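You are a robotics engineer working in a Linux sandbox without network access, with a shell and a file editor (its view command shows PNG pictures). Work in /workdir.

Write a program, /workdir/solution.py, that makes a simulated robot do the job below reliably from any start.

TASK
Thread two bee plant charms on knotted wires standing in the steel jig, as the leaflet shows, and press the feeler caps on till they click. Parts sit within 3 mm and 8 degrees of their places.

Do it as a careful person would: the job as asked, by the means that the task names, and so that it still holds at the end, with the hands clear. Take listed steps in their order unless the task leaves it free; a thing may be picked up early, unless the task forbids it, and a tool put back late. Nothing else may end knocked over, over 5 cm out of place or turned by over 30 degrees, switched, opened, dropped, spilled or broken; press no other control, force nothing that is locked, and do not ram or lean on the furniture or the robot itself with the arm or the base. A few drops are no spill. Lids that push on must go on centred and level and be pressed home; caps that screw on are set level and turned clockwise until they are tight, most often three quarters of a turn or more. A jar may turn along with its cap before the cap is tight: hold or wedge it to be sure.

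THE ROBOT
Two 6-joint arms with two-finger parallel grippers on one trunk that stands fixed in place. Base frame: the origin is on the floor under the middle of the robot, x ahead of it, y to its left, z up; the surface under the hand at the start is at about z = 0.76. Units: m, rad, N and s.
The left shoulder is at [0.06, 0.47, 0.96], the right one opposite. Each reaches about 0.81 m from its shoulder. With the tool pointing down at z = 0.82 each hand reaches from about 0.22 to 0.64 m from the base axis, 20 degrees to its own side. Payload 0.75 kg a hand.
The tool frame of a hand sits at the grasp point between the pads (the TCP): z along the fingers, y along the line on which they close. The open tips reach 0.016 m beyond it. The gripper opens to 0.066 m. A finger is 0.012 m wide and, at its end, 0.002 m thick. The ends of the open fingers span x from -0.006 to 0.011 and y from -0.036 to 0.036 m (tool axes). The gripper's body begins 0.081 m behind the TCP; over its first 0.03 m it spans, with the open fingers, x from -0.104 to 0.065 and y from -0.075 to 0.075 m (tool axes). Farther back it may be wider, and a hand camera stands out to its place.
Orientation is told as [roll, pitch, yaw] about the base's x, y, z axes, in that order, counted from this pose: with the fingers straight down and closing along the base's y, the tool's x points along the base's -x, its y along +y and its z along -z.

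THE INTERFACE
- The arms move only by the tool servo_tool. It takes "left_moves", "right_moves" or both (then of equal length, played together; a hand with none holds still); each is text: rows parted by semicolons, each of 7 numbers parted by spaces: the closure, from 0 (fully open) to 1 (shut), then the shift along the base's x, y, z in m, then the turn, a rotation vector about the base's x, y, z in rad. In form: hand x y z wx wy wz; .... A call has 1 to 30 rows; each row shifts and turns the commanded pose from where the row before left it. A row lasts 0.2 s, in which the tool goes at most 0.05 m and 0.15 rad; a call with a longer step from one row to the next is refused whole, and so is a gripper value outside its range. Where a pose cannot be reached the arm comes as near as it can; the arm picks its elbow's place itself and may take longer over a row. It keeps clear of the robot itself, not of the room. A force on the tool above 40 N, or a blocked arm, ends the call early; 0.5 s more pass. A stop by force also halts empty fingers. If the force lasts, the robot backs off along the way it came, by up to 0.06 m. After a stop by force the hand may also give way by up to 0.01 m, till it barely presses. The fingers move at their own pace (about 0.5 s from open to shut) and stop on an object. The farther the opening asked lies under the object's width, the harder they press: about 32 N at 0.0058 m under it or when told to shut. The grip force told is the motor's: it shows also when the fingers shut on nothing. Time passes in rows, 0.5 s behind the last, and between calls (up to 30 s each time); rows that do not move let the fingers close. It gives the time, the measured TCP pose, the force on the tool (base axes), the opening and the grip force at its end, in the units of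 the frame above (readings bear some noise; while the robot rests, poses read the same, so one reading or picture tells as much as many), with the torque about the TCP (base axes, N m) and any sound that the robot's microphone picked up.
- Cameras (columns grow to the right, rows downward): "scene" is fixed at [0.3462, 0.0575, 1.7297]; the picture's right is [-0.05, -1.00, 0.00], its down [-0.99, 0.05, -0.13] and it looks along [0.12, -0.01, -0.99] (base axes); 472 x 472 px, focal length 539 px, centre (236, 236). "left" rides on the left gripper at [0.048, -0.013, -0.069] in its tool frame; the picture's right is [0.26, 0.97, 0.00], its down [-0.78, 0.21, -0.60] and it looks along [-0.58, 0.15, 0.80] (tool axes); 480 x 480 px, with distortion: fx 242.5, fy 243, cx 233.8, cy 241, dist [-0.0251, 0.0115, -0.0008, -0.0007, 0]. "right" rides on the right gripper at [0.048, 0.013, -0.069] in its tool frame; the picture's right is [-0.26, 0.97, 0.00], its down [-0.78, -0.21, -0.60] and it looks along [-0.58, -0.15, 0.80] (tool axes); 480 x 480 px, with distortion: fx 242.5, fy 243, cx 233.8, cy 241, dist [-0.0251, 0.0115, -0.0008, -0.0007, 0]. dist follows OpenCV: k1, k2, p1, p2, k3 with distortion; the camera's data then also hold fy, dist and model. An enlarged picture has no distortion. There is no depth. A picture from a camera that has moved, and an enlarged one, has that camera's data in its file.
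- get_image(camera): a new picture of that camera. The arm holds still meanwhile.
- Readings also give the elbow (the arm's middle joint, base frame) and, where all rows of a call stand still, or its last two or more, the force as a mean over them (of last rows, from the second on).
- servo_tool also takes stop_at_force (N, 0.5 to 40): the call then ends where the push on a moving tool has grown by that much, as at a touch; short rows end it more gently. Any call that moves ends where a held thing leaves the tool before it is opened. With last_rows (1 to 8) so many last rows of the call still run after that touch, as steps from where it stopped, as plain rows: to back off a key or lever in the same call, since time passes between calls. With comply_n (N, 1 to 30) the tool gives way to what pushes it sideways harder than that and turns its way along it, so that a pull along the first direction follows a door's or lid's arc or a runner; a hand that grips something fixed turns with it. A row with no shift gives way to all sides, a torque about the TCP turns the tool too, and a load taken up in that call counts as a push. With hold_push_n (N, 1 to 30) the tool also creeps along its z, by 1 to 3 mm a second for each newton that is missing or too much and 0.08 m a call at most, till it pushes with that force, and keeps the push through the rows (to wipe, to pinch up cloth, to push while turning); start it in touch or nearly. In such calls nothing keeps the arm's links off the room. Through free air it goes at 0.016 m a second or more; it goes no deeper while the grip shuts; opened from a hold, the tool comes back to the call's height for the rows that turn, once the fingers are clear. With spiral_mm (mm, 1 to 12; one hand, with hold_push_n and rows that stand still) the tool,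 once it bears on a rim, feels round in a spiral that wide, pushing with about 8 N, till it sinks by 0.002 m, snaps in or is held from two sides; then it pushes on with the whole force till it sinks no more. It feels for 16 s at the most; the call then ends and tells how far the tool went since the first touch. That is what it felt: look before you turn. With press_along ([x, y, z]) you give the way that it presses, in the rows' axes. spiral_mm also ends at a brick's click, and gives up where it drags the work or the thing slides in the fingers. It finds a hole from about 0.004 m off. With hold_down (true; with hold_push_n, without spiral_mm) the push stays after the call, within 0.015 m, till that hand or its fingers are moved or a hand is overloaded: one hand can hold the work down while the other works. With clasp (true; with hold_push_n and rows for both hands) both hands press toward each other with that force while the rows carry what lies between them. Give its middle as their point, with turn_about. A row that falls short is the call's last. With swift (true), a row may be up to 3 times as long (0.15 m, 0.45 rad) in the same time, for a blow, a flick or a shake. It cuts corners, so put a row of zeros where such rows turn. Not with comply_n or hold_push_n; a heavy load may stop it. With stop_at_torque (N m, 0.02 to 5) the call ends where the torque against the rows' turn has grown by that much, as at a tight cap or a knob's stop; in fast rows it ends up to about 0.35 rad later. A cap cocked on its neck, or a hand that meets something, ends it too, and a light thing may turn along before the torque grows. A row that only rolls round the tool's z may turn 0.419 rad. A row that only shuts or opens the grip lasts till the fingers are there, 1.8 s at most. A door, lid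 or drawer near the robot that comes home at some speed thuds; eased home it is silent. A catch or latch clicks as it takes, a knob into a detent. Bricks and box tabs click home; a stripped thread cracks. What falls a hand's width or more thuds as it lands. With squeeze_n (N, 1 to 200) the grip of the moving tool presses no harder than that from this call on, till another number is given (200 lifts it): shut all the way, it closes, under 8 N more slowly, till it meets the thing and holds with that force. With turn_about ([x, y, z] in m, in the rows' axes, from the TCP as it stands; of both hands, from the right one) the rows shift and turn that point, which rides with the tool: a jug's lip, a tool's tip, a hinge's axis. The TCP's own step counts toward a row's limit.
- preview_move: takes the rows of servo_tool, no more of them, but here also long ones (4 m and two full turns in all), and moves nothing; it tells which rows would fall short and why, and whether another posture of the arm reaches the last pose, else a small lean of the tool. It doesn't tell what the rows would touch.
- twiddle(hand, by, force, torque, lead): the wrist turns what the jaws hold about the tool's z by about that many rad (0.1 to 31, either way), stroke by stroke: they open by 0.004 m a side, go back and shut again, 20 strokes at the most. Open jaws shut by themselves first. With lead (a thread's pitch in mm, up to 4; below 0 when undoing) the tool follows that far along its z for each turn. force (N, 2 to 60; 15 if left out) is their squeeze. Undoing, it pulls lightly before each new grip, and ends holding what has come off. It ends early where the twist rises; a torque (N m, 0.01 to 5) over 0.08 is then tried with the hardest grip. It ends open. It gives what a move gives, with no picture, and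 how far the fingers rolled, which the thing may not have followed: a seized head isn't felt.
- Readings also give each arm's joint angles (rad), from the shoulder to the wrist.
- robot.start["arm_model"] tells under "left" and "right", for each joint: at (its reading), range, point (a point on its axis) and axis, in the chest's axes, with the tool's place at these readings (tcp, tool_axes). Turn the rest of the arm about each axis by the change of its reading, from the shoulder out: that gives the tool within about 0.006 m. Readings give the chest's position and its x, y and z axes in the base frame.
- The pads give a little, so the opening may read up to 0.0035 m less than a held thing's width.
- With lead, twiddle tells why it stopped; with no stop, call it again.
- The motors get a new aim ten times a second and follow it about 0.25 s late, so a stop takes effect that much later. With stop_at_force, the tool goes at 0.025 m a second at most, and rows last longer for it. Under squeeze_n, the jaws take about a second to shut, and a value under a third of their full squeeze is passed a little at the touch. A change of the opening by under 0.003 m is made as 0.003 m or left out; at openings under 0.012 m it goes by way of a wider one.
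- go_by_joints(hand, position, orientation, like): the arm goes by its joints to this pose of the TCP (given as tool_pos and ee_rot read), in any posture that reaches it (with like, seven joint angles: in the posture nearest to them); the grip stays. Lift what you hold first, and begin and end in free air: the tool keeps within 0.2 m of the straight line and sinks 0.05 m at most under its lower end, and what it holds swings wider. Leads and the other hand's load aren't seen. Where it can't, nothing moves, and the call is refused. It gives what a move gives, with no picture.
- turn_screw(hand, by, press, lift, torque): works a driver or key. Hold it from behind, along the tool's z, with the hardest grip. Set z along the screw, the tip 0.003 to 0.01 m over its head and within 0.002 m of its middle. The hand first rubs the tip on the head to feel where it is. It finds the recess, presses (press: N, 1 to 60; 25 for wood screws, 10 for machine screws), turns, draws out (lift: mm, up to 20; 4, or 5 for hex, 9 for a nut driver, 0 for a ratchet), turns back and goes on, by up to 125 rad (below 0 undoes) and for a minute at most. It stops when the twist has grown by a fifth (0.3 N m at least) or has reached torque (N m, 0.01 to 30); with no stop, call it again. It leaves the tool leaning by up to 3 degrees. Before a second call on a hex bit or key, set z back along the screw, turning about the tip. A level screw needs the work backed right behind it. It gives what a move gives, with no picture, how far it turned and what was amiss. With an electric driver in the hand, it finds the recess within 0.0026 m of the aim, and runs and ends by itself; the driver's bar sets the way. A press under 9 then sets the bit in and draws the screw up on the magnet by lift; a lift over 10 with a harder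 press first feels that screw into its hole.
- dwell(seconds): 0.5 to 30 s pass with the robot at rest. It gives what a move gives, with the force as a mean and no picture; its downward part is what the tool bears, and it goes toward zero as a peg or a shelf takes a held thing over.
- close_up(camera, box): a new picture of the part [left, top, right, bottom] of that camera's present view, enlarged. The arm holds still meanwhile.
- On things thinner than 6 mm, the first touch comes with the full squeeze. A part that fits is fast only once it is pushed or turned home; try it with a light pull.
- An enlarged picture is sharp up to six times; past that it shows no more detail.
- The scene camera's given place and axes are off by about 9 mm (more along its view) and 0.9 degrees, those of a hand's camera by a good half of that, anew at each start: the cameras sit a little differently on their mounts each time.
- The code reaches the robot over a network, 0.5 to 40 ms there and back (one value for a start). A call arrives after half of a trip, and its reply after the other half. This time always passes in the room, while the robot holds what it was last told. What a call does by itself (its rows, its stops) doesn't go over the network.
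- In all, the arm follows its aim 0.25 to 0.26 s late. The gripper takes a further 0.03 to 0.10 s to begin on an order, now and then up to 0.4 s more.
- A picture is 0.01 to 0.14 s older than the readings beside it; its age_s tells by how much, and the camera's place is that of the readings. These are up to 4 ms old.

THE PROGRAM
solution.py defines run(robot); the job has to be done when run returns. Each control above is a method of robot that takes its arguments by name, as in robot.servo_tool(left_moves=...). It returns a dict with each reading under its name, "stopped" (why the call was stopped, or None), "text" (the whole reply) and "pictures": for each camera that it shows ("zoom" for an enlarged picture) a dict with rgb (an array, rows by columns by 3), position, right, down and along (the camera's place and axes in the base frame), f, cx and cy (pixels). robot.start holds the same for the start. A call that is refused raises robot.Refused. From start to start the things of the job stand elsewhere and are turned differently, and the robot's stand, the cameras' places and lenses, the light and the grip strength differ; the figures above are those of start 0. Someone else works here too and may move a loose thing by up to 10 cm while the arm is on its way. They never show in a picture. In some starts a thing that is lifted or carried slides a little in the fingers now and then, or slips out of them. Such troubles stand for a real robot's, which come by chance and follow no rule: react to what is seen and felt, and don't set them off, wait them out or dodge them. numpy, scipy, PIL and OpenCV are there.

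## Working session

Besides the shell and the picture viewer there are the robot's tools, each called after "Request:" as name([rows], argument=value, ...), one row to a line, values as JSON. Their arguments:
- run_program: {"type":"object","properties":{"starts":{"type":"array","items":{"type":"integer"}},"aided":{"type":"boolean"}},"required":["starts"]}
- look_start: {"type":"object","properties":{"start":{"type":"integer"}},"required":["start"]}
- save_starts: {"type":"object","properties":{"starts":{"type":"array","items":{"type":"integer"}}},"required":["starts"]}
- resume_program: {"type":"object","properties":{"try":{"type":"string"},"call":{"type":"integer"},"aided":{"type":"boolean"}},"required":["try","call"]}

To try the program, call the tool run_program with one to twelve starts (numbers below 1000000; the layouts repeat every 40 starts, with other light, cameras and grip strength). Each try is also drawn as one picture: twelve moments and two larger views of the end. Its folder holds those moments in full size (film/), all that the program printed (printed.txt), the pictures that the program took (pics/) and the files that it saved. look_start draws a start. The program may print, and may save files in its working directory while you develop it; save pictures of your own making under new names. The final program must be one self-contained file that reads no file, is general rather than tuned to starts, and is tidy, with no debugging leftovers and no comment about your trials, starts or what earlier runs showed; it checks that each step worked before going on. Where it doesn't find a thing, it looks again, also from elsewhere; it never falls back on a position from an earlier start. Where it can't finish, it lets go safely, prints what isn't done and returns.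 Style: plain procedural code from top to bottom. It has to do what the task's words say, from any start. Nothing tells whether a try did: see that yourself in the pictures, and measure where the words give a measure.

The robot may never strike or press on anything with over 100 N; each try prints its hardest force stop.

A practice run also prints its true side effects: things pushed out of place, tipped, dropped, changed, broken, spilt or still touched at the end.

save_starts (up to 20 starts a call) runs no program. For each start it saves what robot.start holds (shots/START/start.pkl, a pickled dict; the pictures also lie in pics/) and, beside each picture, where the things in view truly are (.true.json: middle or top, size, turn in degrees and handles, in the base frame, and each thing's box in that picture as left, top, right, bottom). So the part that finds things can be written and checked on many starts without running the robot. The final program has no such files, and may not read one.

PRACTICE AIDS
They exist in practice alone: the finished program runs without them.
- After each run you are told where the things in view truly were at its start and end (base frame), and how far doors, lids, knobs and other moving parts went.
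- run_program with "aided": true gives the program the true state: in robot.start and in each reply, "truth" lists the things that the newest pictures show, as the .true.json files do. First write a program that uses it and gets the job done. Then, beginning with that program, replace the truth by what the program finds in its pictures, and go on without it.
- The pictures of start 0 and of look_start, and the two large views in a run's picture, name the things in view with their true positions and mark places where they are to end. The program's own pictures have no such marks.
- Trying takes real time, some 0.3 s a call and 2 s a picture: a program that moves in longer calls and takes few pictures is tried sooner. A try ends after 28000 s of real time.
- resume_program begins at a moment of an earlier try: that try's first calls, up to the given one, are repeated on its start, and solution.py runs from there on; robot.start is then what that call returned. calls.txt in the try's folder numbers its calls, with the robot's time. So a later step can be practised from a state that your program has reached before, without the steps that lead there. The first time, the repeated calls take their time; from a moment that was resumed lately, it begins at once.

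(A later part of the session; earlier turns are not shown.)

```bash
cd /workdir; ls; wc -l src/*; cat build.sh; cat src/10_base.py
```

```text
__pycache__
build.sh
dev
pics
runs
shots
solution.py
src
start0
   324 src/10_base.py
   170 src/15_room.py
   293 src/20_camera.py
   140 src/25_shapes.py
   263 src/30_fit.py
   242 src/35_survey.py
   181 src/40_grips.py
   253 src/50_handle.py
    99 src/52_board.py
   187 src/55_thread.py
   201 src/60_run.py
    31 src/dev_hooks.py
    12 src/dev_run.py
  2396 total
#!/bin/bash
# build.sh exp.py : dev build with hooks ; build.sh : dev build of whole ; build.sh final : stripped
cd /workdir
if [ "$1" = final ]; then cat src/[0-9]*.py | grep -v '#DEV$' > solution.py
elif [ -n "$1" ]; then cat src/[0-9]*.py src/dev_hooks.py "$@" > solution.py
else cat src/[0-9]*.py src/dev_hooks.py src/dev_run.py > solution.py; fi
cat src/[0-9]*.py src/dev_hooks.py > dev/lib.py
python -m py_compile solution.py
"""Threads two bee charms on the wires of the jig and presses their caps on.

Lengths are in mm, angles in rad unless a name or comment says degrees. The world frame
lies on the table under the middle of the pin board: x away from the robot, y along the
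board, z up. Poses are 4 x 4 matrices.
"""
import cv2
import numpy as np
from scipy.spatial import ConvexHull
from scipy.spatial.transform import Rotation

HANDS = ("left", "right")
SIDE = {"left": 1, "right": -1}
OTHER = {"left": "right", "right": "left"}
UP = np.array([0.0, 0.0, 1.0])
RNG = np.random.default_rng(0)

# What is known of the robot and the bench; run() fills it.
STATE = {}
ARM = {}


# ---------------------------------------------------------------- geometry

def unit(v):
    v = np.asarray(v, float)
    return v / (np.linalg.norm(v, axis=-1, keepdims=True) + 1e-12)


def length(v):
    return np.linalg.norm(v, axis=-1)


def frame(rotation=np.eye(3), place=(0, 0, 0)):
    rotation, place = np.asarray(rotation, float), np.asarray(place, float)
    pose = np.zeros(np.broadcast_shapes(rotation.shape[:-2], place.shape[:-1]) + (4, 4))
    pose[..., :3, :3], pose[..., :3, 3], pose[..., 3, 3] = rotation, place, 1
    return pose


def shift(place):
    return frame(np.eye(3), place)


def spin(axis, angle):
    """Turn about the x, y or z axis (0, 1, 2)."""
    angle = np.asarray(angle, float)
    pose = np.tile(np.eye(4), angle.shape + (1, 1))
    a, b = (axis + 1) % 3, (axis + 2) % 3
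    pose[..., a, a] = pose[..., b, b] = np.cos(angle)
    pose[..., b, a], pose[..., a, b] = np.sin(angle), -np.sin(angle)
    return pose


def inverse(pose):
    back = np.swapaxes(pose[..., :3, :3], -1, -2)
    return frame(back, -(back @ pose[..., :3, 3:])[..., 0])


def carry(pose, points):
    """Points given in a pose's frame, in the frame around it."""
    points = np.asarray(points, float)
    if points.ndim == 1:
        return pose[..., :3, :3] @ points + pose[..., :3, 3]
    return points @ np.swapaxes(pose[..., :3, :3], -1, -2) + pose[..., None, :3, 3]


def nudged(pose, twist):
    """The pose turned about its own origin by twist[:3] and shifted by twist[3:]."""
    return frame(Rotation.from_rotvec(twist[:3]).as_matrix() @ pose[:3, :3], pose[:3, 3] + twist[3:])


def twist_between(start, end):
    turn = Rotation.from_matrix(end[:3, :3] @ start[:3, :3].T).as_rotvec()
    return np.r_[turn, end[:3, 3] - start[:3, 3]]


def yaw_of(pose):
    return np.arctan2(pose[..., 1, 0], pose[..., 0, 0])


def pointing(place, heading, lean, roll=0):
    """Tool pose with the fingers leaning from straight down toward a heading (degrees)."""
    heading, lean, roll = np.radians(heading), np.radians(lean), np.radians(roll)
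    return shift(place) @ spin(2, heading) @ spin(1, np.pi - lean) @ spin(2, roll)


# ---------------------------------------------------------------- kinematics

SHOULDER = np.array([60.0, 470.0, 960.0])
UPPER_ARM = np.array([59.55, 0.0, 300.0])
FOREARM, WRIST = 300.0, 199.8
# The elbow stays bent and the wrist keeps to one side of its straight position.
JOINT_LOW = np.array([-3.0, -1.7, 0.45, -2.95, 0.3, -2.95])
JOINT_HIGH = np.array([3.0, 1.17, 2.9, 2.95, 2.1, 2.95])
# Half the play of each joint: how far its aim can run ahead before friction lets it follow.
PLAY = np.array([2.4, 14.5, 7.5, 2.8, 3.6, 3.0]) * 1e-3
TREMOR = np.array([0.9, 1.3, 2.2, 1.6, 1.3, 2.0]) * 1e-3  # the scatter of the motors' aims
STIFFNESS = np.array([200.0, 260.0, 280.0, 70.0, 125.0, 70.0]) * 1e3  # N mm for each rad


def links(hand, joints):
    """Poses of the elbow, the wrist and the tool in the robot's base frame, by the drawing."""
    q, side = np.moveaxis(np.asarray(joints, float), -1, 0), SIDE[hand]
    elbow = shift(SHOULDER * [1, side, 1]) @ spin(2, -side * q[0]) @ spin(1, q[1]) @ shift(UPPER_ARM) @ spin(1, q[2])
    wrist = elbow @ shift(FOREARM * UP) @ spin(2, -side * q[3]) @ spin(1, q[4])
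    return elbow, wrist, wrist @ spin(2, -side * q[5]) @ shift(WRIST * UP)


def solve_joints(hand, tool):
    """The inverse of links(); NaN where the wrist is out of reach."""
    side, upper = SIDE[hand], length(UPPER_ARM)
    wrist = carry(tool, -WRIST * UP) - SHOULDER * [1, side, 1]
    heading = np.arctan2(wrist[..., 1], wrist[..., 0])
    cosine = (length(wrist) ** 2 - upper ** 2 - FOREARM ** 2) / (2 * upper * FOREARM)
    bend = np.arccos(np.where(np.abs(cosine) < 1, cosine, np.nan))
    crank = np.arctan2(UPPER_ARM[0], UPPER_ARM[2])
    lift = (np.arctan2(length(wrist[..., :2]), wrist[..., 2]) - crank
            - np.arctan2(FOREARM * np.sin(bend), upper + FOREARM * cosine))
    m = spin(1, -lift - bend - crank) @ spin(2, -heading) @ tool
    return np.stack([-side * heading, lift, bend + crank, -side * np.arctan2(m[..., 1, 2], m[..., 0, 2]),
                     np.arccos(np.clip(m[..., 2, 2], -1, 1)), -side * np.arctan2(m[..., 2, 1], -m[..., 2, 0])], -1)


def jacobian(hand, joints):
    """Turn and shift of the tool (rows) for each joint (columns), in the base frame."""
    tools = links(hand, joints + np.vstack([np.zeros(6), np.eye(6) * 1e-6]))[2]
    return np.array([twist_between(tools[0], moved) for moved in tools[1:]]).T / 1e-6


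def tool_pose(hand, joints=None):
    """Where the tool truly is in the world at these joint readings (default: now)."""
    arm = ARM[hand]
    return arm["base"] @ links(hand, (arm["joints"] if joints is None else joints) + arm["offsets"])[2]


def joints_for(hand, tool):
    """Joint readings that put the tool at a world pose; NaN where there are none in range."""
    joints = solve_joints(hand, inverse(ARM[hand]["base"]) @ tool) - ARM[hand]["offsets"]
    return np.where(((joints > JOINT_LOW) & (joints < JOINT_HIGH)).all(-1, keepdims=True), joints, np.nan)


def sag(hand, joints):
    """How far each joint hangs beyond its aim under the arm's weight, and its play there."""
    wrist = links(hand, joints)[1][..., :2, 3] - SHOULDER[:2] * [1, SIDE[hand]]
    load = length(wrist)[..., None] / 510 * np.eye(6)[1] + (1 - np.eye(6)[1])
    return np.array([0, 19.0, 9.0, 0, 0, 0]) * 1e-3 * load, ARM[hand]["play"] * load


# ---------------------------------------------------------------- moving the arms

def take_readings(reply):
    """Merges the joint and tool readings of a reply, and notes sounds and whether a held part is gone."""
    STATE["reply"] = reply
    STATE["heard"] += str(reply.get("heard", ""))
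    for hand in HANDS:
        arm = ARM[hand]
        joints = np.delete(np.array(reply[hand + "_joint angles"], float), 2)
        read = frame(Rotation.from_euler("xyz", reply[hand + "_ee_rot"]).as_matrix(),
                     np.array(reply[hand + "_tool_pos"]) * 1e3) @ spin(1, np.pi)
        weight = np.repeat([0.53 / 0.8, 0.53e-3 / 0.12], 3)
        rows = np.vstack([jacobian(hand, joints) * weight[:, None], np.eye(6)])
        gap = twist_between(links(hand, joints)[2], read) * weight
        arm["joints"] = joints + np.linalg.lstsq(rows, np.r_[gap, np.zeros(6)], rcond=None)[0]
        arm["opening"] = reply[hand + "_opening"] * 1e3
        if arm["held"] and arm["opening"] < arm["held"]["width"] - 2.5:
            log("LOST", arm["held"]["kind"], arm["opening"])  #DEV
            forget(arm["held"])
            arm["held"] = None
        if arm["held"]:
            arm["held"]["pose"] = tool_pose(hand) @ arm["held"]["grip"]


def all_but(thing):
    return [other for other in STATE["things"] if other is not thing]


def forget(thing):
    STATE["things"] = all_but(thing)


def settle_aim(hand):
    """After a long move the motors' aims are known only to lie within the joints' play."""
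    arm = ARM[hand]
    hang, play = sag(hand, arm["joints"])
    rest = arm["joints"] - hang
    arm["aim"] = rest + np.clip(arm.get("aim", rest) - rest, -play, play)
    arm["unsure"][:, 0, 0], arm["unsure"][:, 0, 1], arm["unsure"][:, 1, 0] = (0.5 * play + 1e-3) ** 2, 0, 0


def learn_play(hand, moved):
    """A joint that has just moved trails its aim by its play: a Kalman step for the aim and the play."""
    arm = ARM[hand]
    hang, play = sag(hand, arm["joints"])
    slack = arm["aim"] + hang - arm["joints"]
    way = np.where(np.abs(moved) > 1.3e-3, np.sign(moved), np.sign(slack) * (np.abs(slack) > play))
    arm["unsure"][:, 0, 0] += 0.7e-3 ** 2
    for joint in np.flatnonzero(way):
        row = np.array([1, -way[joint] * play[joint] / arm["play"][joint]])
        spread, surprise = arm["unsure"][joint] @ row, way[joint] * play[joint] - slack[joint]
        variance = row @ spread + TREMOR[joint] ** 2
        gain = spread / variance / (1 + (surprise ** 2 / variance / 7) ** 2)
        arm["aim"][joint] += gain[0] * surprise
        arm["play"][joint] = np.clip(arm["play"][joint] + gain[1] * surprise, 0.6 * PLAY[joint], 1.7 * PLAY[joint])
        arm["unsure"][joint] -= np.outer(gain, spread)


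def send_rows(hand, twists, **options):
    """Plays up to 30 rows of turns and shifts (base frame). False if the robot stopped them."""
    text = ";".join("%.4f %.6f %.6f %.6f %.6f %.6f %.6f" % (ARM[hand]["closure"], *row[3:] / 1e3, *row[:3]) for row in twists)
    reply = STATE["robot"].servo_tool(**{hand + "_moves": text}, **options)
    take_readings(reply)
    if reply["stopped"]:
        ARM[hand]["aim"] = ARM[hand]["joints"].copy()
        settle_aim(hand)
    TRACE.append((hand, np.array(twists).sum(0), ARM[hand]["aim"].copy(), ARM[hand]["joints"], reply["clock"], reply["stopped"], np.r_[reply[hand + "_force"], reply[hand + "_torque"]], ARM[hand]["opening"], reply[hand + "_finger_force"]))  #DEV
    note(hand, reply)  #DEV
    return not reply["stopped"]


def send_aims(hand, aims):
    """Takes the motors' aims through these joint angles, one row for each."""
    tools = links(hand, np.vstack([ARM[hand]["aim"], aims]))[2]
    rows = [twist_between(a, b) for a, b in zip(tools, tools[1:])]
    parts = [int(max(length(row[3:]) / 48, length(row[:3]) / 0.145)) + 1 for row in rows]
    ARM[hand]["aim"] = np.array(aims[-1])
    return send_rows(hand, ([row / n for row, n in zip(rows, parts) for _ in range(n)] + [np.zeros(6)])[:30])


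def relax(hand):
    """Takes the aims back to where the arm is, so that it no longer presses on anything."""
    rest = ARM[hand]["joints"] - sag(hand, ARM[hand]["joints"])[0]
    send_aims(hand, np.linspace(ARM[hand]["aim"], rest, int(np.abs(rest - ARM[hand]["aim"]).max() / 0.02) + 2)[1:])
    settle_aim(hand)


def follow(hand, corners, pace=30.0):
    """Runs along straight lines in joint space, aiming past sag and play. Pace is in mm a row."""
    arm, path = ARM[hand], [ARM[hand]["joints"]]
    for corner in corners:
        tools = links(hand, np.linspace(path[-1], corner, 9))[2]
        steps = np.array([twist_between(a, b) for a, b in zip(tools, tools[1:])])
        count = 8 * max(length(steps[:, :3]).max() / 0.1, length(steps[:, 3:]).max() / pace,
                        np.abs(corner - path[-1]).max() / 8 / 0.15)
        path += list(np.linspace(path[-1], corner, int(count) + 2)[1:])
    path = np.array(path)
    hang, play = sag(hand, path[1:])
    aims = path[1:] - hang + play * np.tanh(np.diff(path, axis=0) / 5e-4)
    for first in range(0, len(aims), 24):
        wanted = path[:first + 25][-1]
        done = send_aims(hand, aims[first:first + 24]) and np.abs(arm["joints"] - wanted).max() < 0.06
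        if not done and pushed(hand, 7):
            relax(hand)
        settle_aim(hand)
        if not done:
            log("fell short", hand, arm["joints"], wanted, STATE["reply"]["text"][:300])  #DEV
            return False
    return True


def pushed(hand, by=5.0):
    """Whether the force on the tool is more than the joints' friction explains, which is mostly level."""
    return length(np.multiply(STATE["reply"][hand + "_force"], [0.4, 0.4, 1])) > by


def tip_slopes(hand, tip):
    """Where a tool point is in the world, and how far it goes for each joint's turn."""
    places = carry(tool_pose(hand, ARM[hand]["joints"] + np.vstack([np.zeros(6), np.eye(6) * 1e-6])), tip)
    return places[0], (places[1:] - places[0]) / 1e-6


def step_to(hand, tip, goal, heading):
    """One pure shift of the aim that brings a tool point on along a heading, toward a world goal.

    Turns are taken in coarse jumps, so fine moves only shift. The shift is chosen by trying many
    against the joints' play and the scatter of the motors' aims.
    """
    arm, before = ARM[hand], ARM[hand]["joints"]
    hang, play = sag(hand, before)
    per_shift = arm["base"][:3, :3] @ np.linalg.inv(jacobian(hand, arm["aim"]))[:, 3:].T
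    place, per_joint = tip_slopes(hand, tip)
    scatter = RNG.normal(0, 0.5, (12, 1, 3)) @ per_shift + RNG.normal(0, 1, (12, 1, 6)) * np.sqrt(arm["unsure"][:, 0, 0])
    slacks = arm["aim"] + hang - before + np.vstack([scatter, -scatter])
    best, least = goal - place, 0.8 * (goal - place) @ heading
    for spread, count in ((4.0, 500), (1.5, 200), (0.6, 150), (0.25, 80)):
        shifts = best + np.vstack([np.zeros(3), RNG.normal(0, spread, (count, 3))])
        shifts += np.outer(np.maximum(least - shifts @ heading, 0), heading)
        ahead = slacks + shifts @ per_shift
        miss = (ahead - np.clip(ahead, -play, play)) @ per_joint + place - goal
        cost = (miss ** 2).sum(-1) - 0.5 * miss[..., 2] ** 2 - 0.4 * (miss @ heading) ** 2
        best = shifts[(cost.mean(0) + 0.002 * length(shifts) ** 2).argmin()]
    best = best @ arm["base"][:3, :3]
    aim = solve_joints(hand, shift(best) @ links(hand, arm["aim"])[2])
    if np.isnan(aim).any():
        return False
    arm["aim"], count = aim, int(length(best) / 5) + 1
    done = send_rows(hand, [np.r_[0, 0, 0, best / count]] * count + [np.zeros(6)])
    if not pushed(hand, 4):
        learn_play(hand, arm["joints"] - before)
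    return done


def glide(hand, tip, goal, stride=4.0, within=1.0, heading=None):
    """Brings a tool point to a world goal in small steps that never turn back. False if it is held up.

    It comes along the given heading, or else straight from where it is.
    """
    heading = unit(goal - carry(tool_pose(hand), tip) if heading is None else heading)
    for _ in range(int(length(goal - carry(tool_pose(hand), tip)) / stride) + 14):
        left = (goal - carry(tool_pose(hand), tip)) @ heading
        log("    glide", carry(tool_pose(hand), tip) - goal + left * heading, round(left, 1), STATE["reply"][hand + "_force"])  #DEV
        if left < within:
            return True
        ahead = goal - heading * (left - left / np.ceil(left / stride))
        if not step_to(hand, tip, ahead, heading) or pushed(hand):
            break
    return (goal - carry(tool_pose(hand), tip)) @ heading < within


def set_fingers(hand, opening, squeeze=200):
    ARM[hand]["closure"] = float(np.clip(1 - opening / 66, 0, 1))
    send_rows(hand, [np.zeros(6)] * 2, squeeze_n=squeeze)
```

```bash
cd /workdir; cat src/15_room.py src/20_camera.py
```

```text
# ---------------------------------------------------------------- the hand's shape, obstacles and paths

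TIP = 16.3  # the fingers end this far beyond the tool's origin
PAD = np.array([4.0, 0.0, 13.0])  # where they hold small things
BOARD, MAT, MAT_TOP = np.array([85.0, 200.0]), np.array([79.0, 194.0]), 10.1
JIG_MIDDLE, JIG, JIG_TOP = np.array([10.0, 0.0]), np.array([24.0, 55.0]), 38.0
BLOCKS, BLOCK_TOP, DISH = np.array([[54.0, 95.0], [54.0, -95.0]]), 34.0, (160.0, 275.0)
PEGS = [(x, y * side) for x, y in ((2, 90), (2, 130), (2, 172), (54, 158), (-50, 105), (-50, 155)) for side in (1, -1)]
PARK = (-190, 330, 270, 0, 0, 0)


def finger_section(depth, opening):
    """Limits in x and the inner and outer y of a finger at a depth behind its end."""
    inner, root = opening / 2 + 0.108 * min(depth, 34), max(depth - 34, 0)
    return (max(-0.9 - 0.364 * depth - 0.1 * root, -32), 8.8 + 0.2 * depth + 0.25 * root,
            inner, inner + min(1.45 + 0.34 * depth + 0.45 * root, 28))


def finger_balls(opening):
    """The fingers as balls (x, y, z, radius) in the tool frame, with more margin farther from the tips."""
    balls = []
    for depth in (0.7, 3.5, 7, 11.5, 17, 25, 35, 47, 60, 74):
        low, high, inner, outer = finger_section(depth, opening)
        radius = (outer - inner) / 2
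        for x in np.linspace(low + radius, high - radius, 4 if depth < 10 else 3):
            balls += [(x, side * (inner + radius), TIP - depth, radius + 0.06 * depth) for side in (1, -1)]
    return balls


def hand_balls(hand, opening):
    balls = finger_balls(opening) + [(x, y, -88, 27) for x in (-12, 12) for y in (-58, -29, 0, 29, 58)]
    balls += [(*(ARM[hand]["mount"][:3, 3] + [3, 0, -11]), 18), (32, -13 * SIDE[hand], -84, 12)]
    balls += [(-10, 0, -125, 40), (-10, 0, -160, 40), (0, 0, -200, 42), (-55, 0, -120, 22), (-95, 10, -116, 36), (-95, -10, -116, 36)]
    return np.array(balls, float)


def arm_balls(hand, joints, opening, load=None):
    """Centres in the world and radii of the balls of a hand, its forearm and what it holds."""
    balls = hand_balls(hand, opening)
    balls = balls if load is None else np.vstack([load, balls])
    elbow, wrist, tool = (ARM[hand]["base"] @ link for link in links(hand, joints + ARM[hand]["offsets"]))
    forearm = carry(elbow, np.outer([0, 60, 120, 180, 235], UP))
    return np.concatenate([carry(tool, balls[:, :3]), forearm], -2), np.r_[balls[:, 3], [36.0] * 5]


def boxes(centres, halves=0.0, radii=0.0):
    """Obstacles are rounded boxes: centre, half sizes, radius."""
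    centres = np.reshape(centres, (-1, 3))
    return np.hstack([centres, np.broadcast_to(halves, centres.shape), np.broadcast_to(radii, len(centres))[:, None]])


def bench():
    """Table, board, jig, blocks, dish, pegs, the clutter behind and beside them, and the robot's trunk."""
    return np.vstack([
        boxes([0, 0, -50], [1000, 1000, 50]), boxes([0, 0, 0], [*BOARD, MAT_TOP]),
        boxes(STATE["jig"][:3, 3], np.abs(STATE["jig"][:3, :3]) @ [*JIG, JIG_TOP]),
        boxes([[*block, 0] for block in BLOCKS], [11, 11, BLOCK_TOP]), boxes(carry(STATE["table"], [*DISH, 0]), [36, 36, 5], 22),
        boxes([[*peg, 11] for peg in PEGS], 0, 5), boxes([[*peg, 15] for peg in PEGS], [0, 0, 5], 1),
        boxes(carry(STATE["table"], [[400, y, 0] for y in range(-800, 801, 200)]), [195, 110, 270]),
        boxes(carry(STATE["table"], [[x, y, 0] for x in range(-400, 201, 200) for y in (700, -700)]), [110, 310, 110]),
        boxes(carry(ARM["left"]["base"], [0, 0, 700]), [165, 560, 230])])


def obstacles(hand, without=(), anywhere=20):
    """Everything that a hand keeps clear of, but for the named things. An unseen part of some height may lie anywhere."""
    other = OTHER[hand]
    centres, radii = arm_balls(other, np.array([ARM[other]["joints"], *ARM[other]["sweep"]]), ARM[other]["opening"])
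    stout = (radii > 6) | (np.arange(len(radii)) % 4 == 0)
    found = [bench(), boxes([0, 0, 0], [1000, 1000, anywhere]), boxes([0, 0, 0], [*BOARD, MAT_TOP + anywhere])]
    found += [boxes(balls[stout], 0, radii[stout] + 8) for balls in centres]
    found += [thing_boxes(thing) for thing in STATE["things"] if all(thing is not skip for skip in without)]
    return np.vstack(found)


def gaps(centres, radii, things, far=30.0):
    """Free distance from each ball to the nearest obstacle, up to a distance that counts as far."""
    flat, sizes = np.float32(centres).reshape(-1, 3), np.broadcast_to(radii, centres.shape[:-1]).ravel()
    order = np.argsort(flat[:, 2] - sizes)
    flat, sizes = flat[order].T.copy(), np.float32(sizes[order])
    low, high = np.minimum.accumulate(flat - sizes, 1) - far, np.maximum.accumulate(flat + sizes, 1) + far
    reach = things[:, 3:6] + things[:, 6:]
    counts = np.searchsorted(flat[2] - sizes, things[:, 2] + reach[:, 2] + far)
    near = (counts > 0) & ((things[:, :3] + reach > low[:, counts - 1].T) & (things[:, :3] - reach < high[:, counts - 1].T)).all(1)
    nearest = far + sizes
    for thing, count in zip(np.float32(things[near]), counts[near]):
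        outside = np.abs(flat[:, :count] - thing[:3, None]) - thing[3:6, None]
        distance = np.sqrt((np.maximum(outside, 0) ** 2).sum(0)) + np.minimum(outside.max(0), 0)
        np.minimum(nearest[:count], distance - thing[6], out=nearest[:count])
    found = np.empty_like(nearest)
    found[order] = nearest - sizes
    return found.reshape(centres.shape[:-1])


def clearance(hand, joints, opening, things, load=None, far=15.0):
    """Least free distance of the arm in each posture, also between its wrist box and its own forearm."""
    centres, radii = arm_balls(hand, joints, opening, load)
    own = length(centres[..., -7:-5, None, :] - centres[..., None, -5:, :]).min((-1, -2)) - 62
    return np.minimum(gaps(centres, radii, things, far).min(-1), np.where(own < 0, own, far))


def free_way(hand, goal, margin, wander):
    """Postures that lead to a goal posture clear of everything, lifting over things if need be; None if none do."""
    arm, held = ARM[hand], ARM[hand]["held"]
    start, things = arm["joints"], obstacles(hand, [held])
    load = None if held is None else load_balls(held["kind"], held["grip"])
    ends = clearance(hand, np.array([start, goal]), arm["opening"], things, load) - 1.5
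    if ends[1] < -2:
        log("goal blocked", hand, ends)  #DEV
        return None
    raised = [lift * np.eye(6)[1] for lift in (0, 0.05, 0.12, 0.22, 0.35)]
    ways = [[start - a, goal - b] for a in raised for b in raised if not wander]
    ways.sort(key=lambda way: -way[0][1] - way[1][1])
    for _ in range(600):
        middle = start + RNG.uniform() * (goal - start) + RNG.normal(0, [0.25, 0.25, 0.3, 0.4, 0.3, 0.4]) - raised[4]
        ways.append([start - raised[RNG.integers(5)], np.clip(middle, JOINT_LOW, JOINT_HIGH), goal - raised[RNG.integers(5)]])
    for way in ways:
        corners = [start] + way + [goal]
        path = np.vstack([np.linspace(a, b, int(np.abs(b - a) @ [70, 70, 50, 20, 25, 12]) + 2)
                          for a, b in zip(corners, corners[1:])])
        tips = tool_pose(hand, path)[:, :3, 3]
        needed = np.minimum(ends[0] + 0.15 * length(tips - tips[0]), ends[1] + 0.15 * length(tips - tips[-1]))
        needed = np.minimum(needed, margin)
        if all((clearance(hand, path[first::5], arm["opening"], things, load) >= needed[first::5]).all()
               for first in (0, 2, 4, 1, 3)):
            return [b for a, b in zip(corners, corners[1:]) if np.abs(b - a).max() > 1e-6] or [goal]
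    log("no way for", hand, ends)  #DEV
    return None


def travel(hand, goal, margin=12.0):
    """Goes to a posture, by another way if the arm falls short. False if it doesn't get there."""
    for attempt in range(0 if np.isnan(goal).any() else 3):
        corners = free_way(hand, goal, margin, attempt > 0)
        if corners is None or follow(hand, corners):
            return corners is not None
    return False


def posture(hand, x, y, z, heading, lean, roll):
    """Joint readings for a tool place and attitude over the table, told for the left hand; the right one mirrors them."""
    return joints_for(hand, STATE["table"] @ pointing((x, y * SIDE[hand], z), heading * SIDE[hand], lean, roll * SIDE[hand]))


def park(hand):
    goal = posture(hand, *PARK)
    return np.abs(goal - ARM[hand]["joints"]).max() < 0.05 or travel(hand, goal)


def shape_fingers(hand, opening, squeeze=200):
    """Opens or shuts the empty fingers, at the parking place if something is in their way where they are."""
    arm, things = ARM[hand], obstacles(hand, anywhere=0)
    if abs(opening - arm["opening"]) > 1:
        if min(clearance(hand, arm["joints"], between, things) for between in np.linspace(arm["opening"], opening, 9)) < 5:
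            park(hand)
        set_fingers(hand, opening, squeeze)


def straight(hand, goal, pace=10.0):
    """Takes the tool along a straight line to a pose, or as far along it as the arm reaches."""
    start = tool_pose(hand)
    twist = twist_between(start, goal)
    count = int(length(twist[3:]) / 15 + length(twist[:3]) / 0.1) + 1
    poses = np.array([nudged(start, twist * share) for share in np.linspace(0, 1, count + 1)[1:]])
    corners = solve_joints(hand, inverse(ARM[hand]["base"]) @ poses) - ARM[hand]["offsets"]
    jumps = np.abs(np.diff(np.vstack([ARM[hand]["joints"], corners]), axis=0)).max(1)
    usable = (jumps < 0.5) & ((corners > JOINT_LOW - 0.08) & (corners < JOINT_HIGH + 0.08)).all(1)
    corners = corners[np.cumsum(~usable) == 0]
    return len(corners) > 0 and follow(hand, corners, pace) and len(corners) == count


# ---------------------------------------------------------------- pictures

def camera_frame(picture):
    left, _, right = np.linalg.svd(np.array([picture["right"], picture["down"], picture["along"]]).T)
    return frame(left @ right, np.array(picture["position"]) * 1e3)


def make_view(picture, pose):
    return dict(rgb=np.asarray(picture["rgb"], np.float32), pose=pose, f=picture["f"],
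                centre=np.array([picture["cx"], picture["cy"]]) - 0.5)


def camera_pose(hand):
    return tool_pose(hand) @ ARM[hand]["mount"]


def project(view, points):
    local = carry(inverse(view["pose"]), points)
    return local[..., :2] / np.maximum(local[..., 2:], 1) * view["f"] + view["centre"]


def rays(view, pixels):
    """World directions through pixels, scaled to a depth of one."""
    flat = (np.asarray(pixels, float) - view["centre"]) / view["f"]
    return np.concatenate([flat, np.ones_like(flat[..., :1])], -1) @ view["pose"][:3, :3].T


def look(camera, at=None, span=60.0, slack=0.5):
    """An undistorted picture: the whole view, or about span mm across around a world point.

    Its slack is how many mm things may show aside from where the camera's pose puts them.
    """
    whole = STATE["robot"].start["pictures"][camera]
    size, pose = whole["rgb"].shape[0], camera_pose(camera)
    middle, half = np.full(2, size / 2), size / 2
    if at is not None:
        local = carry(inverse(pose), at)
        half = np.clip(span / 2 / max(local[2], 1) * whole["f"], size / 12, size / 2)
        middle = np.clip(project(make_view(whole, pose), at), half, size - half)
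    box = [float(edge) for edge in np.r_[middle - half, middle + half]]
    view = make_view(STATE["robot"].close_up(camera=camera, box=box)["pictures"]["zoom"], pose)
    view.update(camera=camera, slack=slack, slopes=tone_slopes(view["rgb"], 1.1),
                arms={hand: (ARM[hand]["joints"], ARM[hand]["opening"]) for hand in HANDS})
    keep(view)  #DEV
    return view


def sample(image, pixels):
    """Interpolates a grey or colour image; the border goes on outside it."""
    flat = np.float32(pixels).reshape(-1, pixels.shape[-2] if pixels.ndim > 2 else 1, 2)
    values = cv2.remap(image, flat, None, cv2.INTER_LINEAR, borderMode=cv2.BORDER_REPLICATE)
    return values.reshape(pixels.shape[:-1] + image.shape[2:])


def in_picture(view, pixels, border=3):
    return ((pixels > border) & (pixels < len(view["rgb"]) - 1 - border)).all(-1)


def peak(scores, places):
    """Place and height of the highest score in each row, between the samples."""
    index, row = scores[:, 1:-1].argmax(1) + 1, np.arange(len(scores))
    before, top, after = scores[row, index - 1], scores[row, index], scores[row, index + 1]
    bend = np.clip((before - after) / (2 * (before - 2 * top + after) - 1e-9), -1, 1)
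    return places[index] + bend * (places[1] - places[0]), top


def pixel_slopes(view, points, normals):
    """How many pixels each point moves along its picture normal for 1 mm along each world axis."""
    local = carry(inverse(view["pose"]), points)
    inward = -(normals * local[:, :2]).sum(1, keepdims=True) / local[:, 2:]
    return np.hstack([normals, inward]) @ view["pose"][:3, :3].T * view["f"] / local[:, 2:]


# ---------------------------------------------------------------- the board, and calibration on it

TABLE_HEIGHT = 760.0
CALIBRATION_POSES = (
    (-130, 90, 250, -10, 0, 0), (-120, 130, 190, -5, 35, 0), (-150, 40, 180, -20, 15, 35), (-40, 190, 185, -85, 30, -10),
    (-110, 220, 200, -60, -10, -30), (20, 120, 230, -50, 35, 130), (10, 90, 230, -35, 35, -130), (-60, 60, 190, -50, 25, 10))


def blueness(view):
    return cv2.GaussianBlur(view["rgb"][..., 2] - view["rgb"][..., 0], (0, 0), 0.7)


def find_board(pictures):
    """Rough pose of the board in the base frame, from its blue mat."""
    grid = np.stack(np.meshgrid(np.arange(200, 850, 5.0), np.arange(-500, 500, 5.0), [TABLE_HEIGHT + MAT_TOP]), -1)[:, :, 0]
    votes = np.zeros(grid.shape[:2], np.float32)
    for camera, picture in pictures.items():
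        view = make_view(picture, camera_frame(picture))
        pixels = project(view, grid)
        blue, bright = sample(blueness(view), pixels) > 25, sample(view["rgb"].max(2), pixels) > 70
        votes += np.where(blue, 1, -0.5 * bright) * in_picture(view, pixels) * (1 if camera == "scene" else 0.3)
    best = (-np.inf, None)
    for yaw in np.radians(np.arange(-40, 41, 2)):
        local = np.abs(carry(spin(2, -yaw), grid[:91, :91] - grid[45, 45])[..., :2]) - MAT
        mat = np.where(local.max(-1) < 0, 1, -1.0 * (local.max(-1) < 25)).astype(np.float32)
        fit = cv2.filter2D(votes, -1, mat, borderType=cv2.BORDER_CONSTANT)
        if fit.max() > best[0]:
            place = grid[np.unravel_index(fit.argmax(), fit.shape)]
            best = (fit.max(), shift(place - MAT_TOP * UP) @ spin(2, yaw))
    return best[1]


def board_edges():
    """Points on the edges of the mat and of the jig's top: place, direction, way to the blue side, on the mat."""
    rows = []
    for middle, half, height, way in ((0, MAT, MAT_TOP, -1), (JIG_MIDDLE, JIG, JIG_TOP, 1)):
        for across in (0, 1):
            out, along = np.eye(3)[across], np.eye(3)[1 - across]
            for side in (-1, 1):
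                for run in np.arange(2, 2 * half[1 - across], 4.5) - half[1 - across]:
                    place = np.r_[middle + np.zeros(2), height] + out * side * half[across] + along * run
                    rows.append(np.r_[place, along, out * side * way, way < 0])
    rows = np.array(rows)
    return rows[:, :3], rows[:, 3:6], rows[:, 6:9], rows[:, 9] > 0


def rising_edge(image, usable, pixels, normals, reach):
    places = np.arange(-reach - 1.5, reach + 1.6, 0.5)
    line = pixels[:, None] + places[:, None] * normals[:, None]
    values = sample(image, line)
    rise = (values[:, 4:] - values[:, :-4]) * (in_picture(dict(rgb=image), line) & (sample(usable, line) > 0.9))[:, 2:-2]
    return peak(rise, places[2:-2])


def fit_board(view, reaches):
    """Camera pose from the board's edges, with its covariance; None if too little of them shows."""
    view, start = dict(view), view["pose"]
    points, along, to_blue, on_mat = board_edges()
    blue, not_red = blueness(view), cv2.GaussianBlur(-view["rgb"][..., 0], (0, 0), 0.5)
    dark = (cv2.GaussianBlur(view["rgb"].max(2), (0, 0), 1) < 62) & (blue < 12)
    usable = 1 - cv2.dilate(np.float32(dark), np.ones((7, 7)))
    for reach in reaches:
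        pixels = project(view, points)
        normals = unit(project(view, points + along * 0.1) - pixels)[:, ::-1] * [-1, 1]
        normals *= np.sign(((project(view, points + to_blue * 0.1) - pixels) * normals).sum(1))[:, None]
        gap, rise = rising_edge(blue, usable, pixels, normals, reach)
        good = (rise > np.where(on_mat, 35, 14)) & (on_mat | (reach < 15))
        good &= carry(inverse(view["pose"]), points)[:, 2] > 20
        if reach <= 3:
            sharper, rise = rising_edge(not_red, usable, pixels, normals, reach)
            good, gap = good & (rise > 10) & (np.abs(sharper - gap) < 1.2), sharper
        if good.sum() < 40:
            return None
        seen, normals = (pixels + gap[:, None] * normals)[good], normals[good]
        for slack in (3, 3, 1, 1, 1, 1):
            miss = ((seen - project(view, points[good])) * normals).sum(1)
            slopes = pixel_slopes(view, points[good], normals)
            rows = -np.hstack([np.cross(points[good] - view["pose"][:3, 3], slopes), slopes])
            scale = max(0.4, 0.15 * reach) * slack
            weight = 1 / (1 + (miss / scale) ** 2) ** 2
            prior = np.diag(np.repeat([0.08, 15.0], 3) ** -2) * scale ** 2 * (10 if reach > 5 else 0.1)
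            normal = rows.T @ (rows * weight[:, None]) + prior
            pull = rows.T @ (weight * miss) - prior @ twist_between(start, view["pose"])
            view["pose"] = nudged(view["pose"], np.linalg.solve(normal, pull))
    fitting = np.abs(miss) < 0.8
    if fitting.sum() < 40 or fitting.mean() < 0.7:
        return None
    return view["pose"], np.linalg.inv(normal) * 0.8 ** 2


def calibrate(hand, sightings, drawn_base, drawn_mount, pad_seen=None):
    """Fits joint offsets, the arm's base and the camera's mount to (joints, camera pose, covariance) sightings."""
    spread = np.r_[0.03, 0.03, 0.03, 0.05, 0.05, 0.08, 0.01, 0.01, 0.04, 20, 20, 6, 0.008, 0.008, 0.008, 5, 5, 5]
    floor = np.diag(np.repeat([1.5e-3, 0.4], 3) ** 2)
    whiten = [np.linalg.inv(np.linalg.cholesky(covariance + floor)) for _, _, covariance in sightings]
    joints = np.array([sighting[0] for sighting in sightings])
    shoulder = shift(SHOULDER * [1, SIDE[hand], 1])

    def misses(scaled):
        values = scaled * spread
        ARM[hand].update(offsets=values[:6], mount=nudged(drawn_mount, values[12:]),
                         base=nudged(drawn_base @ shoulder, values[6:12]) @ inverse(shoulder))
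        cameras = tool_pose(hand, joints) @ ARM[hand]["mount"]
        pad = np.zeros(3) if pad_seen is None else (carry(ARM[hand]["mount"], pad_seen) - PAD) / [0.15, 0.05, 0.25]
        return np.array([w @ twist_between(camera, seen[1]) for w, camera, seen in zip(whiten, cameras, sightings)]
                        + [np.r_[pad, 0, 0, 0]])

    scaled, trust = np.zeros(18), np.ones((len(sightings) + 1, 1))
    for _ in range(6):
        miss = misses(scaled)
        rows = np.array([((misses(scaled + step) - miss) * trust).ravel() for step in np.eye(18) * 1e-4]).T / 1e-4
        scaled -= np.linalg.solve(rows.T @ rows + np.eye(18), rows.T @ (miss * trust).ravel() + scaled)
        trust = 1 / np.sqrt(1 + (length(misses(scaled))[:, None] / 5) ** 2)
    return length(misses(scaled))[:-1]


def find_pad(hand, views):
    """Where the middle of the pads lies in the camera's frame, from the outline of the fingers."""
    SHAPES["fingers"] = fingers_shape(ARM[hand]["opening"])
    aloft = shift(600 * UP)
    copies = [dict(view, pose=aloft @ ARM[hand]["mount"], arms={}, slack=0.01) for view in views]
    fit = refine("fingers", aloft @ shift(PAD), copies, (0.002, 0.002, 0.002, 2, 2, 2), reaches=(2.5, 2.5, 1.5, 1, 0.7, 0.7))
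    log("pad", hand, fit["pose"][:3, 3] - 600 * UP - PAD, round(fit["score"], 2))  #DEV
    return carry(inverse(copies[0]["pose"]), fit["pose"][:3, 3])


def calibrate_arm(hand):
    """Looks at the board from several postures and fits the arm's true geometry. Returns the views."""
    drawn, views, sightings = (ARM[hand]["base"], ARM[hand]["mount"]), [], []
    shape_fingers(hand, 66)
    for row in CALIBRATION_POSES:
        if not travel(hand, posture(hand, *row)):
            log("calibration pose left out", hand, row)  #DEV
            continue
        views.append(look(hand))
        fit = fit_board(views[-1], (30, 20, 12, 6, 3, 2) if len(sightings) < 4 else (12, 6, 3, 2))
        if fit:
            sightings.append((ARM[hand]["joints"], *fit))
            calibrate(hand, sightings, *drawn)
    sightings = []
    for view in views:
        view["pose"] = tool_pose(hand, view["arms"][hand][0]) @ ARM[hand]["mount"]
        fit = fit_board(view, (12, 6, 3, 2))
        if fit:
            sightings.append((view["arms"][hand][0], *fit))
            view["pose"] = fit[0]
    miss = calibrate(hand, sightings, *drawn, find_pad(hand, views)) if sightings else np.zeros(0)
    log("calibrated", hand, len(views), miss.round(1), (ARM[hand]["offsets"] * 1e3).round(0), twist_between(drawn[1], ARM[hand]["mount"]) * [1e3, 1e3, 1e3, 1, 1, 1])  #DEV
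    return views if (miss < 8).sum() >= 4 else None


def calibrate_arms():
    """Calibrates both arms on the board. Returns their views, or None if it isn't seen well enough."""
    views = []
    for hand in HANDS:
        park(OTHER[hand])
        views.append(calibrate_arm(hand) or calibrate_arm(hand))
    return views[0] + views[1] if all(views) else None


def wake(robot):
    """Takes the first readings and a first guess at where the board and the cameras are."""
    STATE.clear()
    STATE.update(robot=robot, things=[], capped=[], heard="", jig=shift([*JIG_MIDDLE, 0]), table=np.eye(4))
    pictures = robot.start["pictures"]
    base = inverse(find_board(pictures))
    for hand in HANDS:
        ARM[hand] = dict(base=base, offsets=np.zeros(6), closure=0.0, held=None, sweep=[], play=PLAY.copy(),
                         unsure=np.array([np.diag([0, (share * play) ** 2]) for play, share in zip(PLAY, (0.3, 0.1, 0.1, 0.2, 0.15, 0.2))]))
    take_readings(robot.start)
    for hand in HANDS:
        settle_aim(hand)
        ARM[hand]["mount"] = inverse(links(hand, ARM[hand]["joints"])[2]) @ camera_frame(pictures[hand])


# ---------------------------------------------------------------- places to look from

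def effort(hand, joints):
    """How far postures are from the present one, with a surcharge near the ends of the joints' ranges."""
    room = np.minimum(joints - JOINT_LOW, JOINT_HIGH - joints)
    return np.abs(joints - ARM[hand]["joints"]) @ [1, 1, 1, 0.4, 0.5, 0.3] + 8 * np.maximum(0.2 - room, 0).sum(-1)


def viewpoints(hand, at, size, distances, elevations, count=14000):
    """Random free postures from which neither arm hides a thing of some size from a hand's camera, and the cameras' places."""
    arm, other, draw = ARM[hand], ARM[OTHER[hand]], lambda low, high: RNG.uniform(low, high, count)
    distance, aside = draw(*distances), np.radians(draw(-4, 42))
    sight = shift(at) @ spin(2, draw(-np.pi, np.pi)) @ spin(1, np.radians(90 + draw(*elevations)))
    tools = (sight @ shift(-np.outer(distance, UP)) @ spin(2, RNG.vonmises(0, 1.0, count)) @ spin(1, aside)
             @ shift(-arm["mount"][:3, 3]))
    joints = joints_for(hand, tools)
    fingers = np.array(finger_balls(arm["opening"]))
    offsets = fingers[:, :3] - arm["mount"][:3, 3]
    toward = np.c_[-np.sin(aside), np.zeros(count), np.cos(aside)]
    ahead, local = toward @ offsets.T, toward @ arm["mount"][:3, :3]
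    off_line = np.sqrt(np.maximum(length(offsets) ** 2 - ahead ** 2, 0)) - fingers[:, 3]
    usable = ~np.isnan(joints[:, 0]) & (off_line > ahead / distance[:, None] * size / 2).all(1)
    usable &= np.arctan(np.abs(local[:, :2]).max(1) / local[:, 2]) + 0.65 * size / distance < 0.76
    joints, cameras = joints[usable], (tools[usable] @ arm["mount"])[:, :3, 3]
    if len(joints):
        centres, radii = arm_balls(OTHER[hand], other["joints"], other["opening"])
        line = at + (cameras - at)[:, None] * np.linspace(0.15, 0.9, 16)[:, None]
        usable = gaps(line, np.zeros(1), boxes(centres[radii > 9], 0, radii[radii > 9])).min(1) > 5
        usable &= clearance(hand, joints, arm["opening"], obstacles(hand)) > 12
        joints, cameras = joints[usable], cameras[usable]
    return joints, cameras


def place_camera(hand, marks, size, distances, elevations, dislike, without):
    """Brings a hand's camera to where it sees some world points. dislike() is a cost for the side that it looks from."""
    at, other = marks.mean(0), OTHER[hand]
    shape_fingers(hand, 66)
    joints, cameras = viewpoints(hand, at, size, distances, elevations)
    cost = 0.25 * effort(hand, joints) + length(cameras - at) / 100 + dislike(unit(cameras - at))
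    solids = screens(dict(camera=hand, arms={other: (ARM[other]["joints"], ARM[other]["opening"])}), without)
    choices = np.argsort(cost)[:500]
    cost = cost[choices] + [6 * hidden(cameras[choice], marks, solids).any(1).mean() for choice in choices]
    return any(travel(hand, joints[choice]) for choice in choices[np.argsort(cost)[:24:6]])
```

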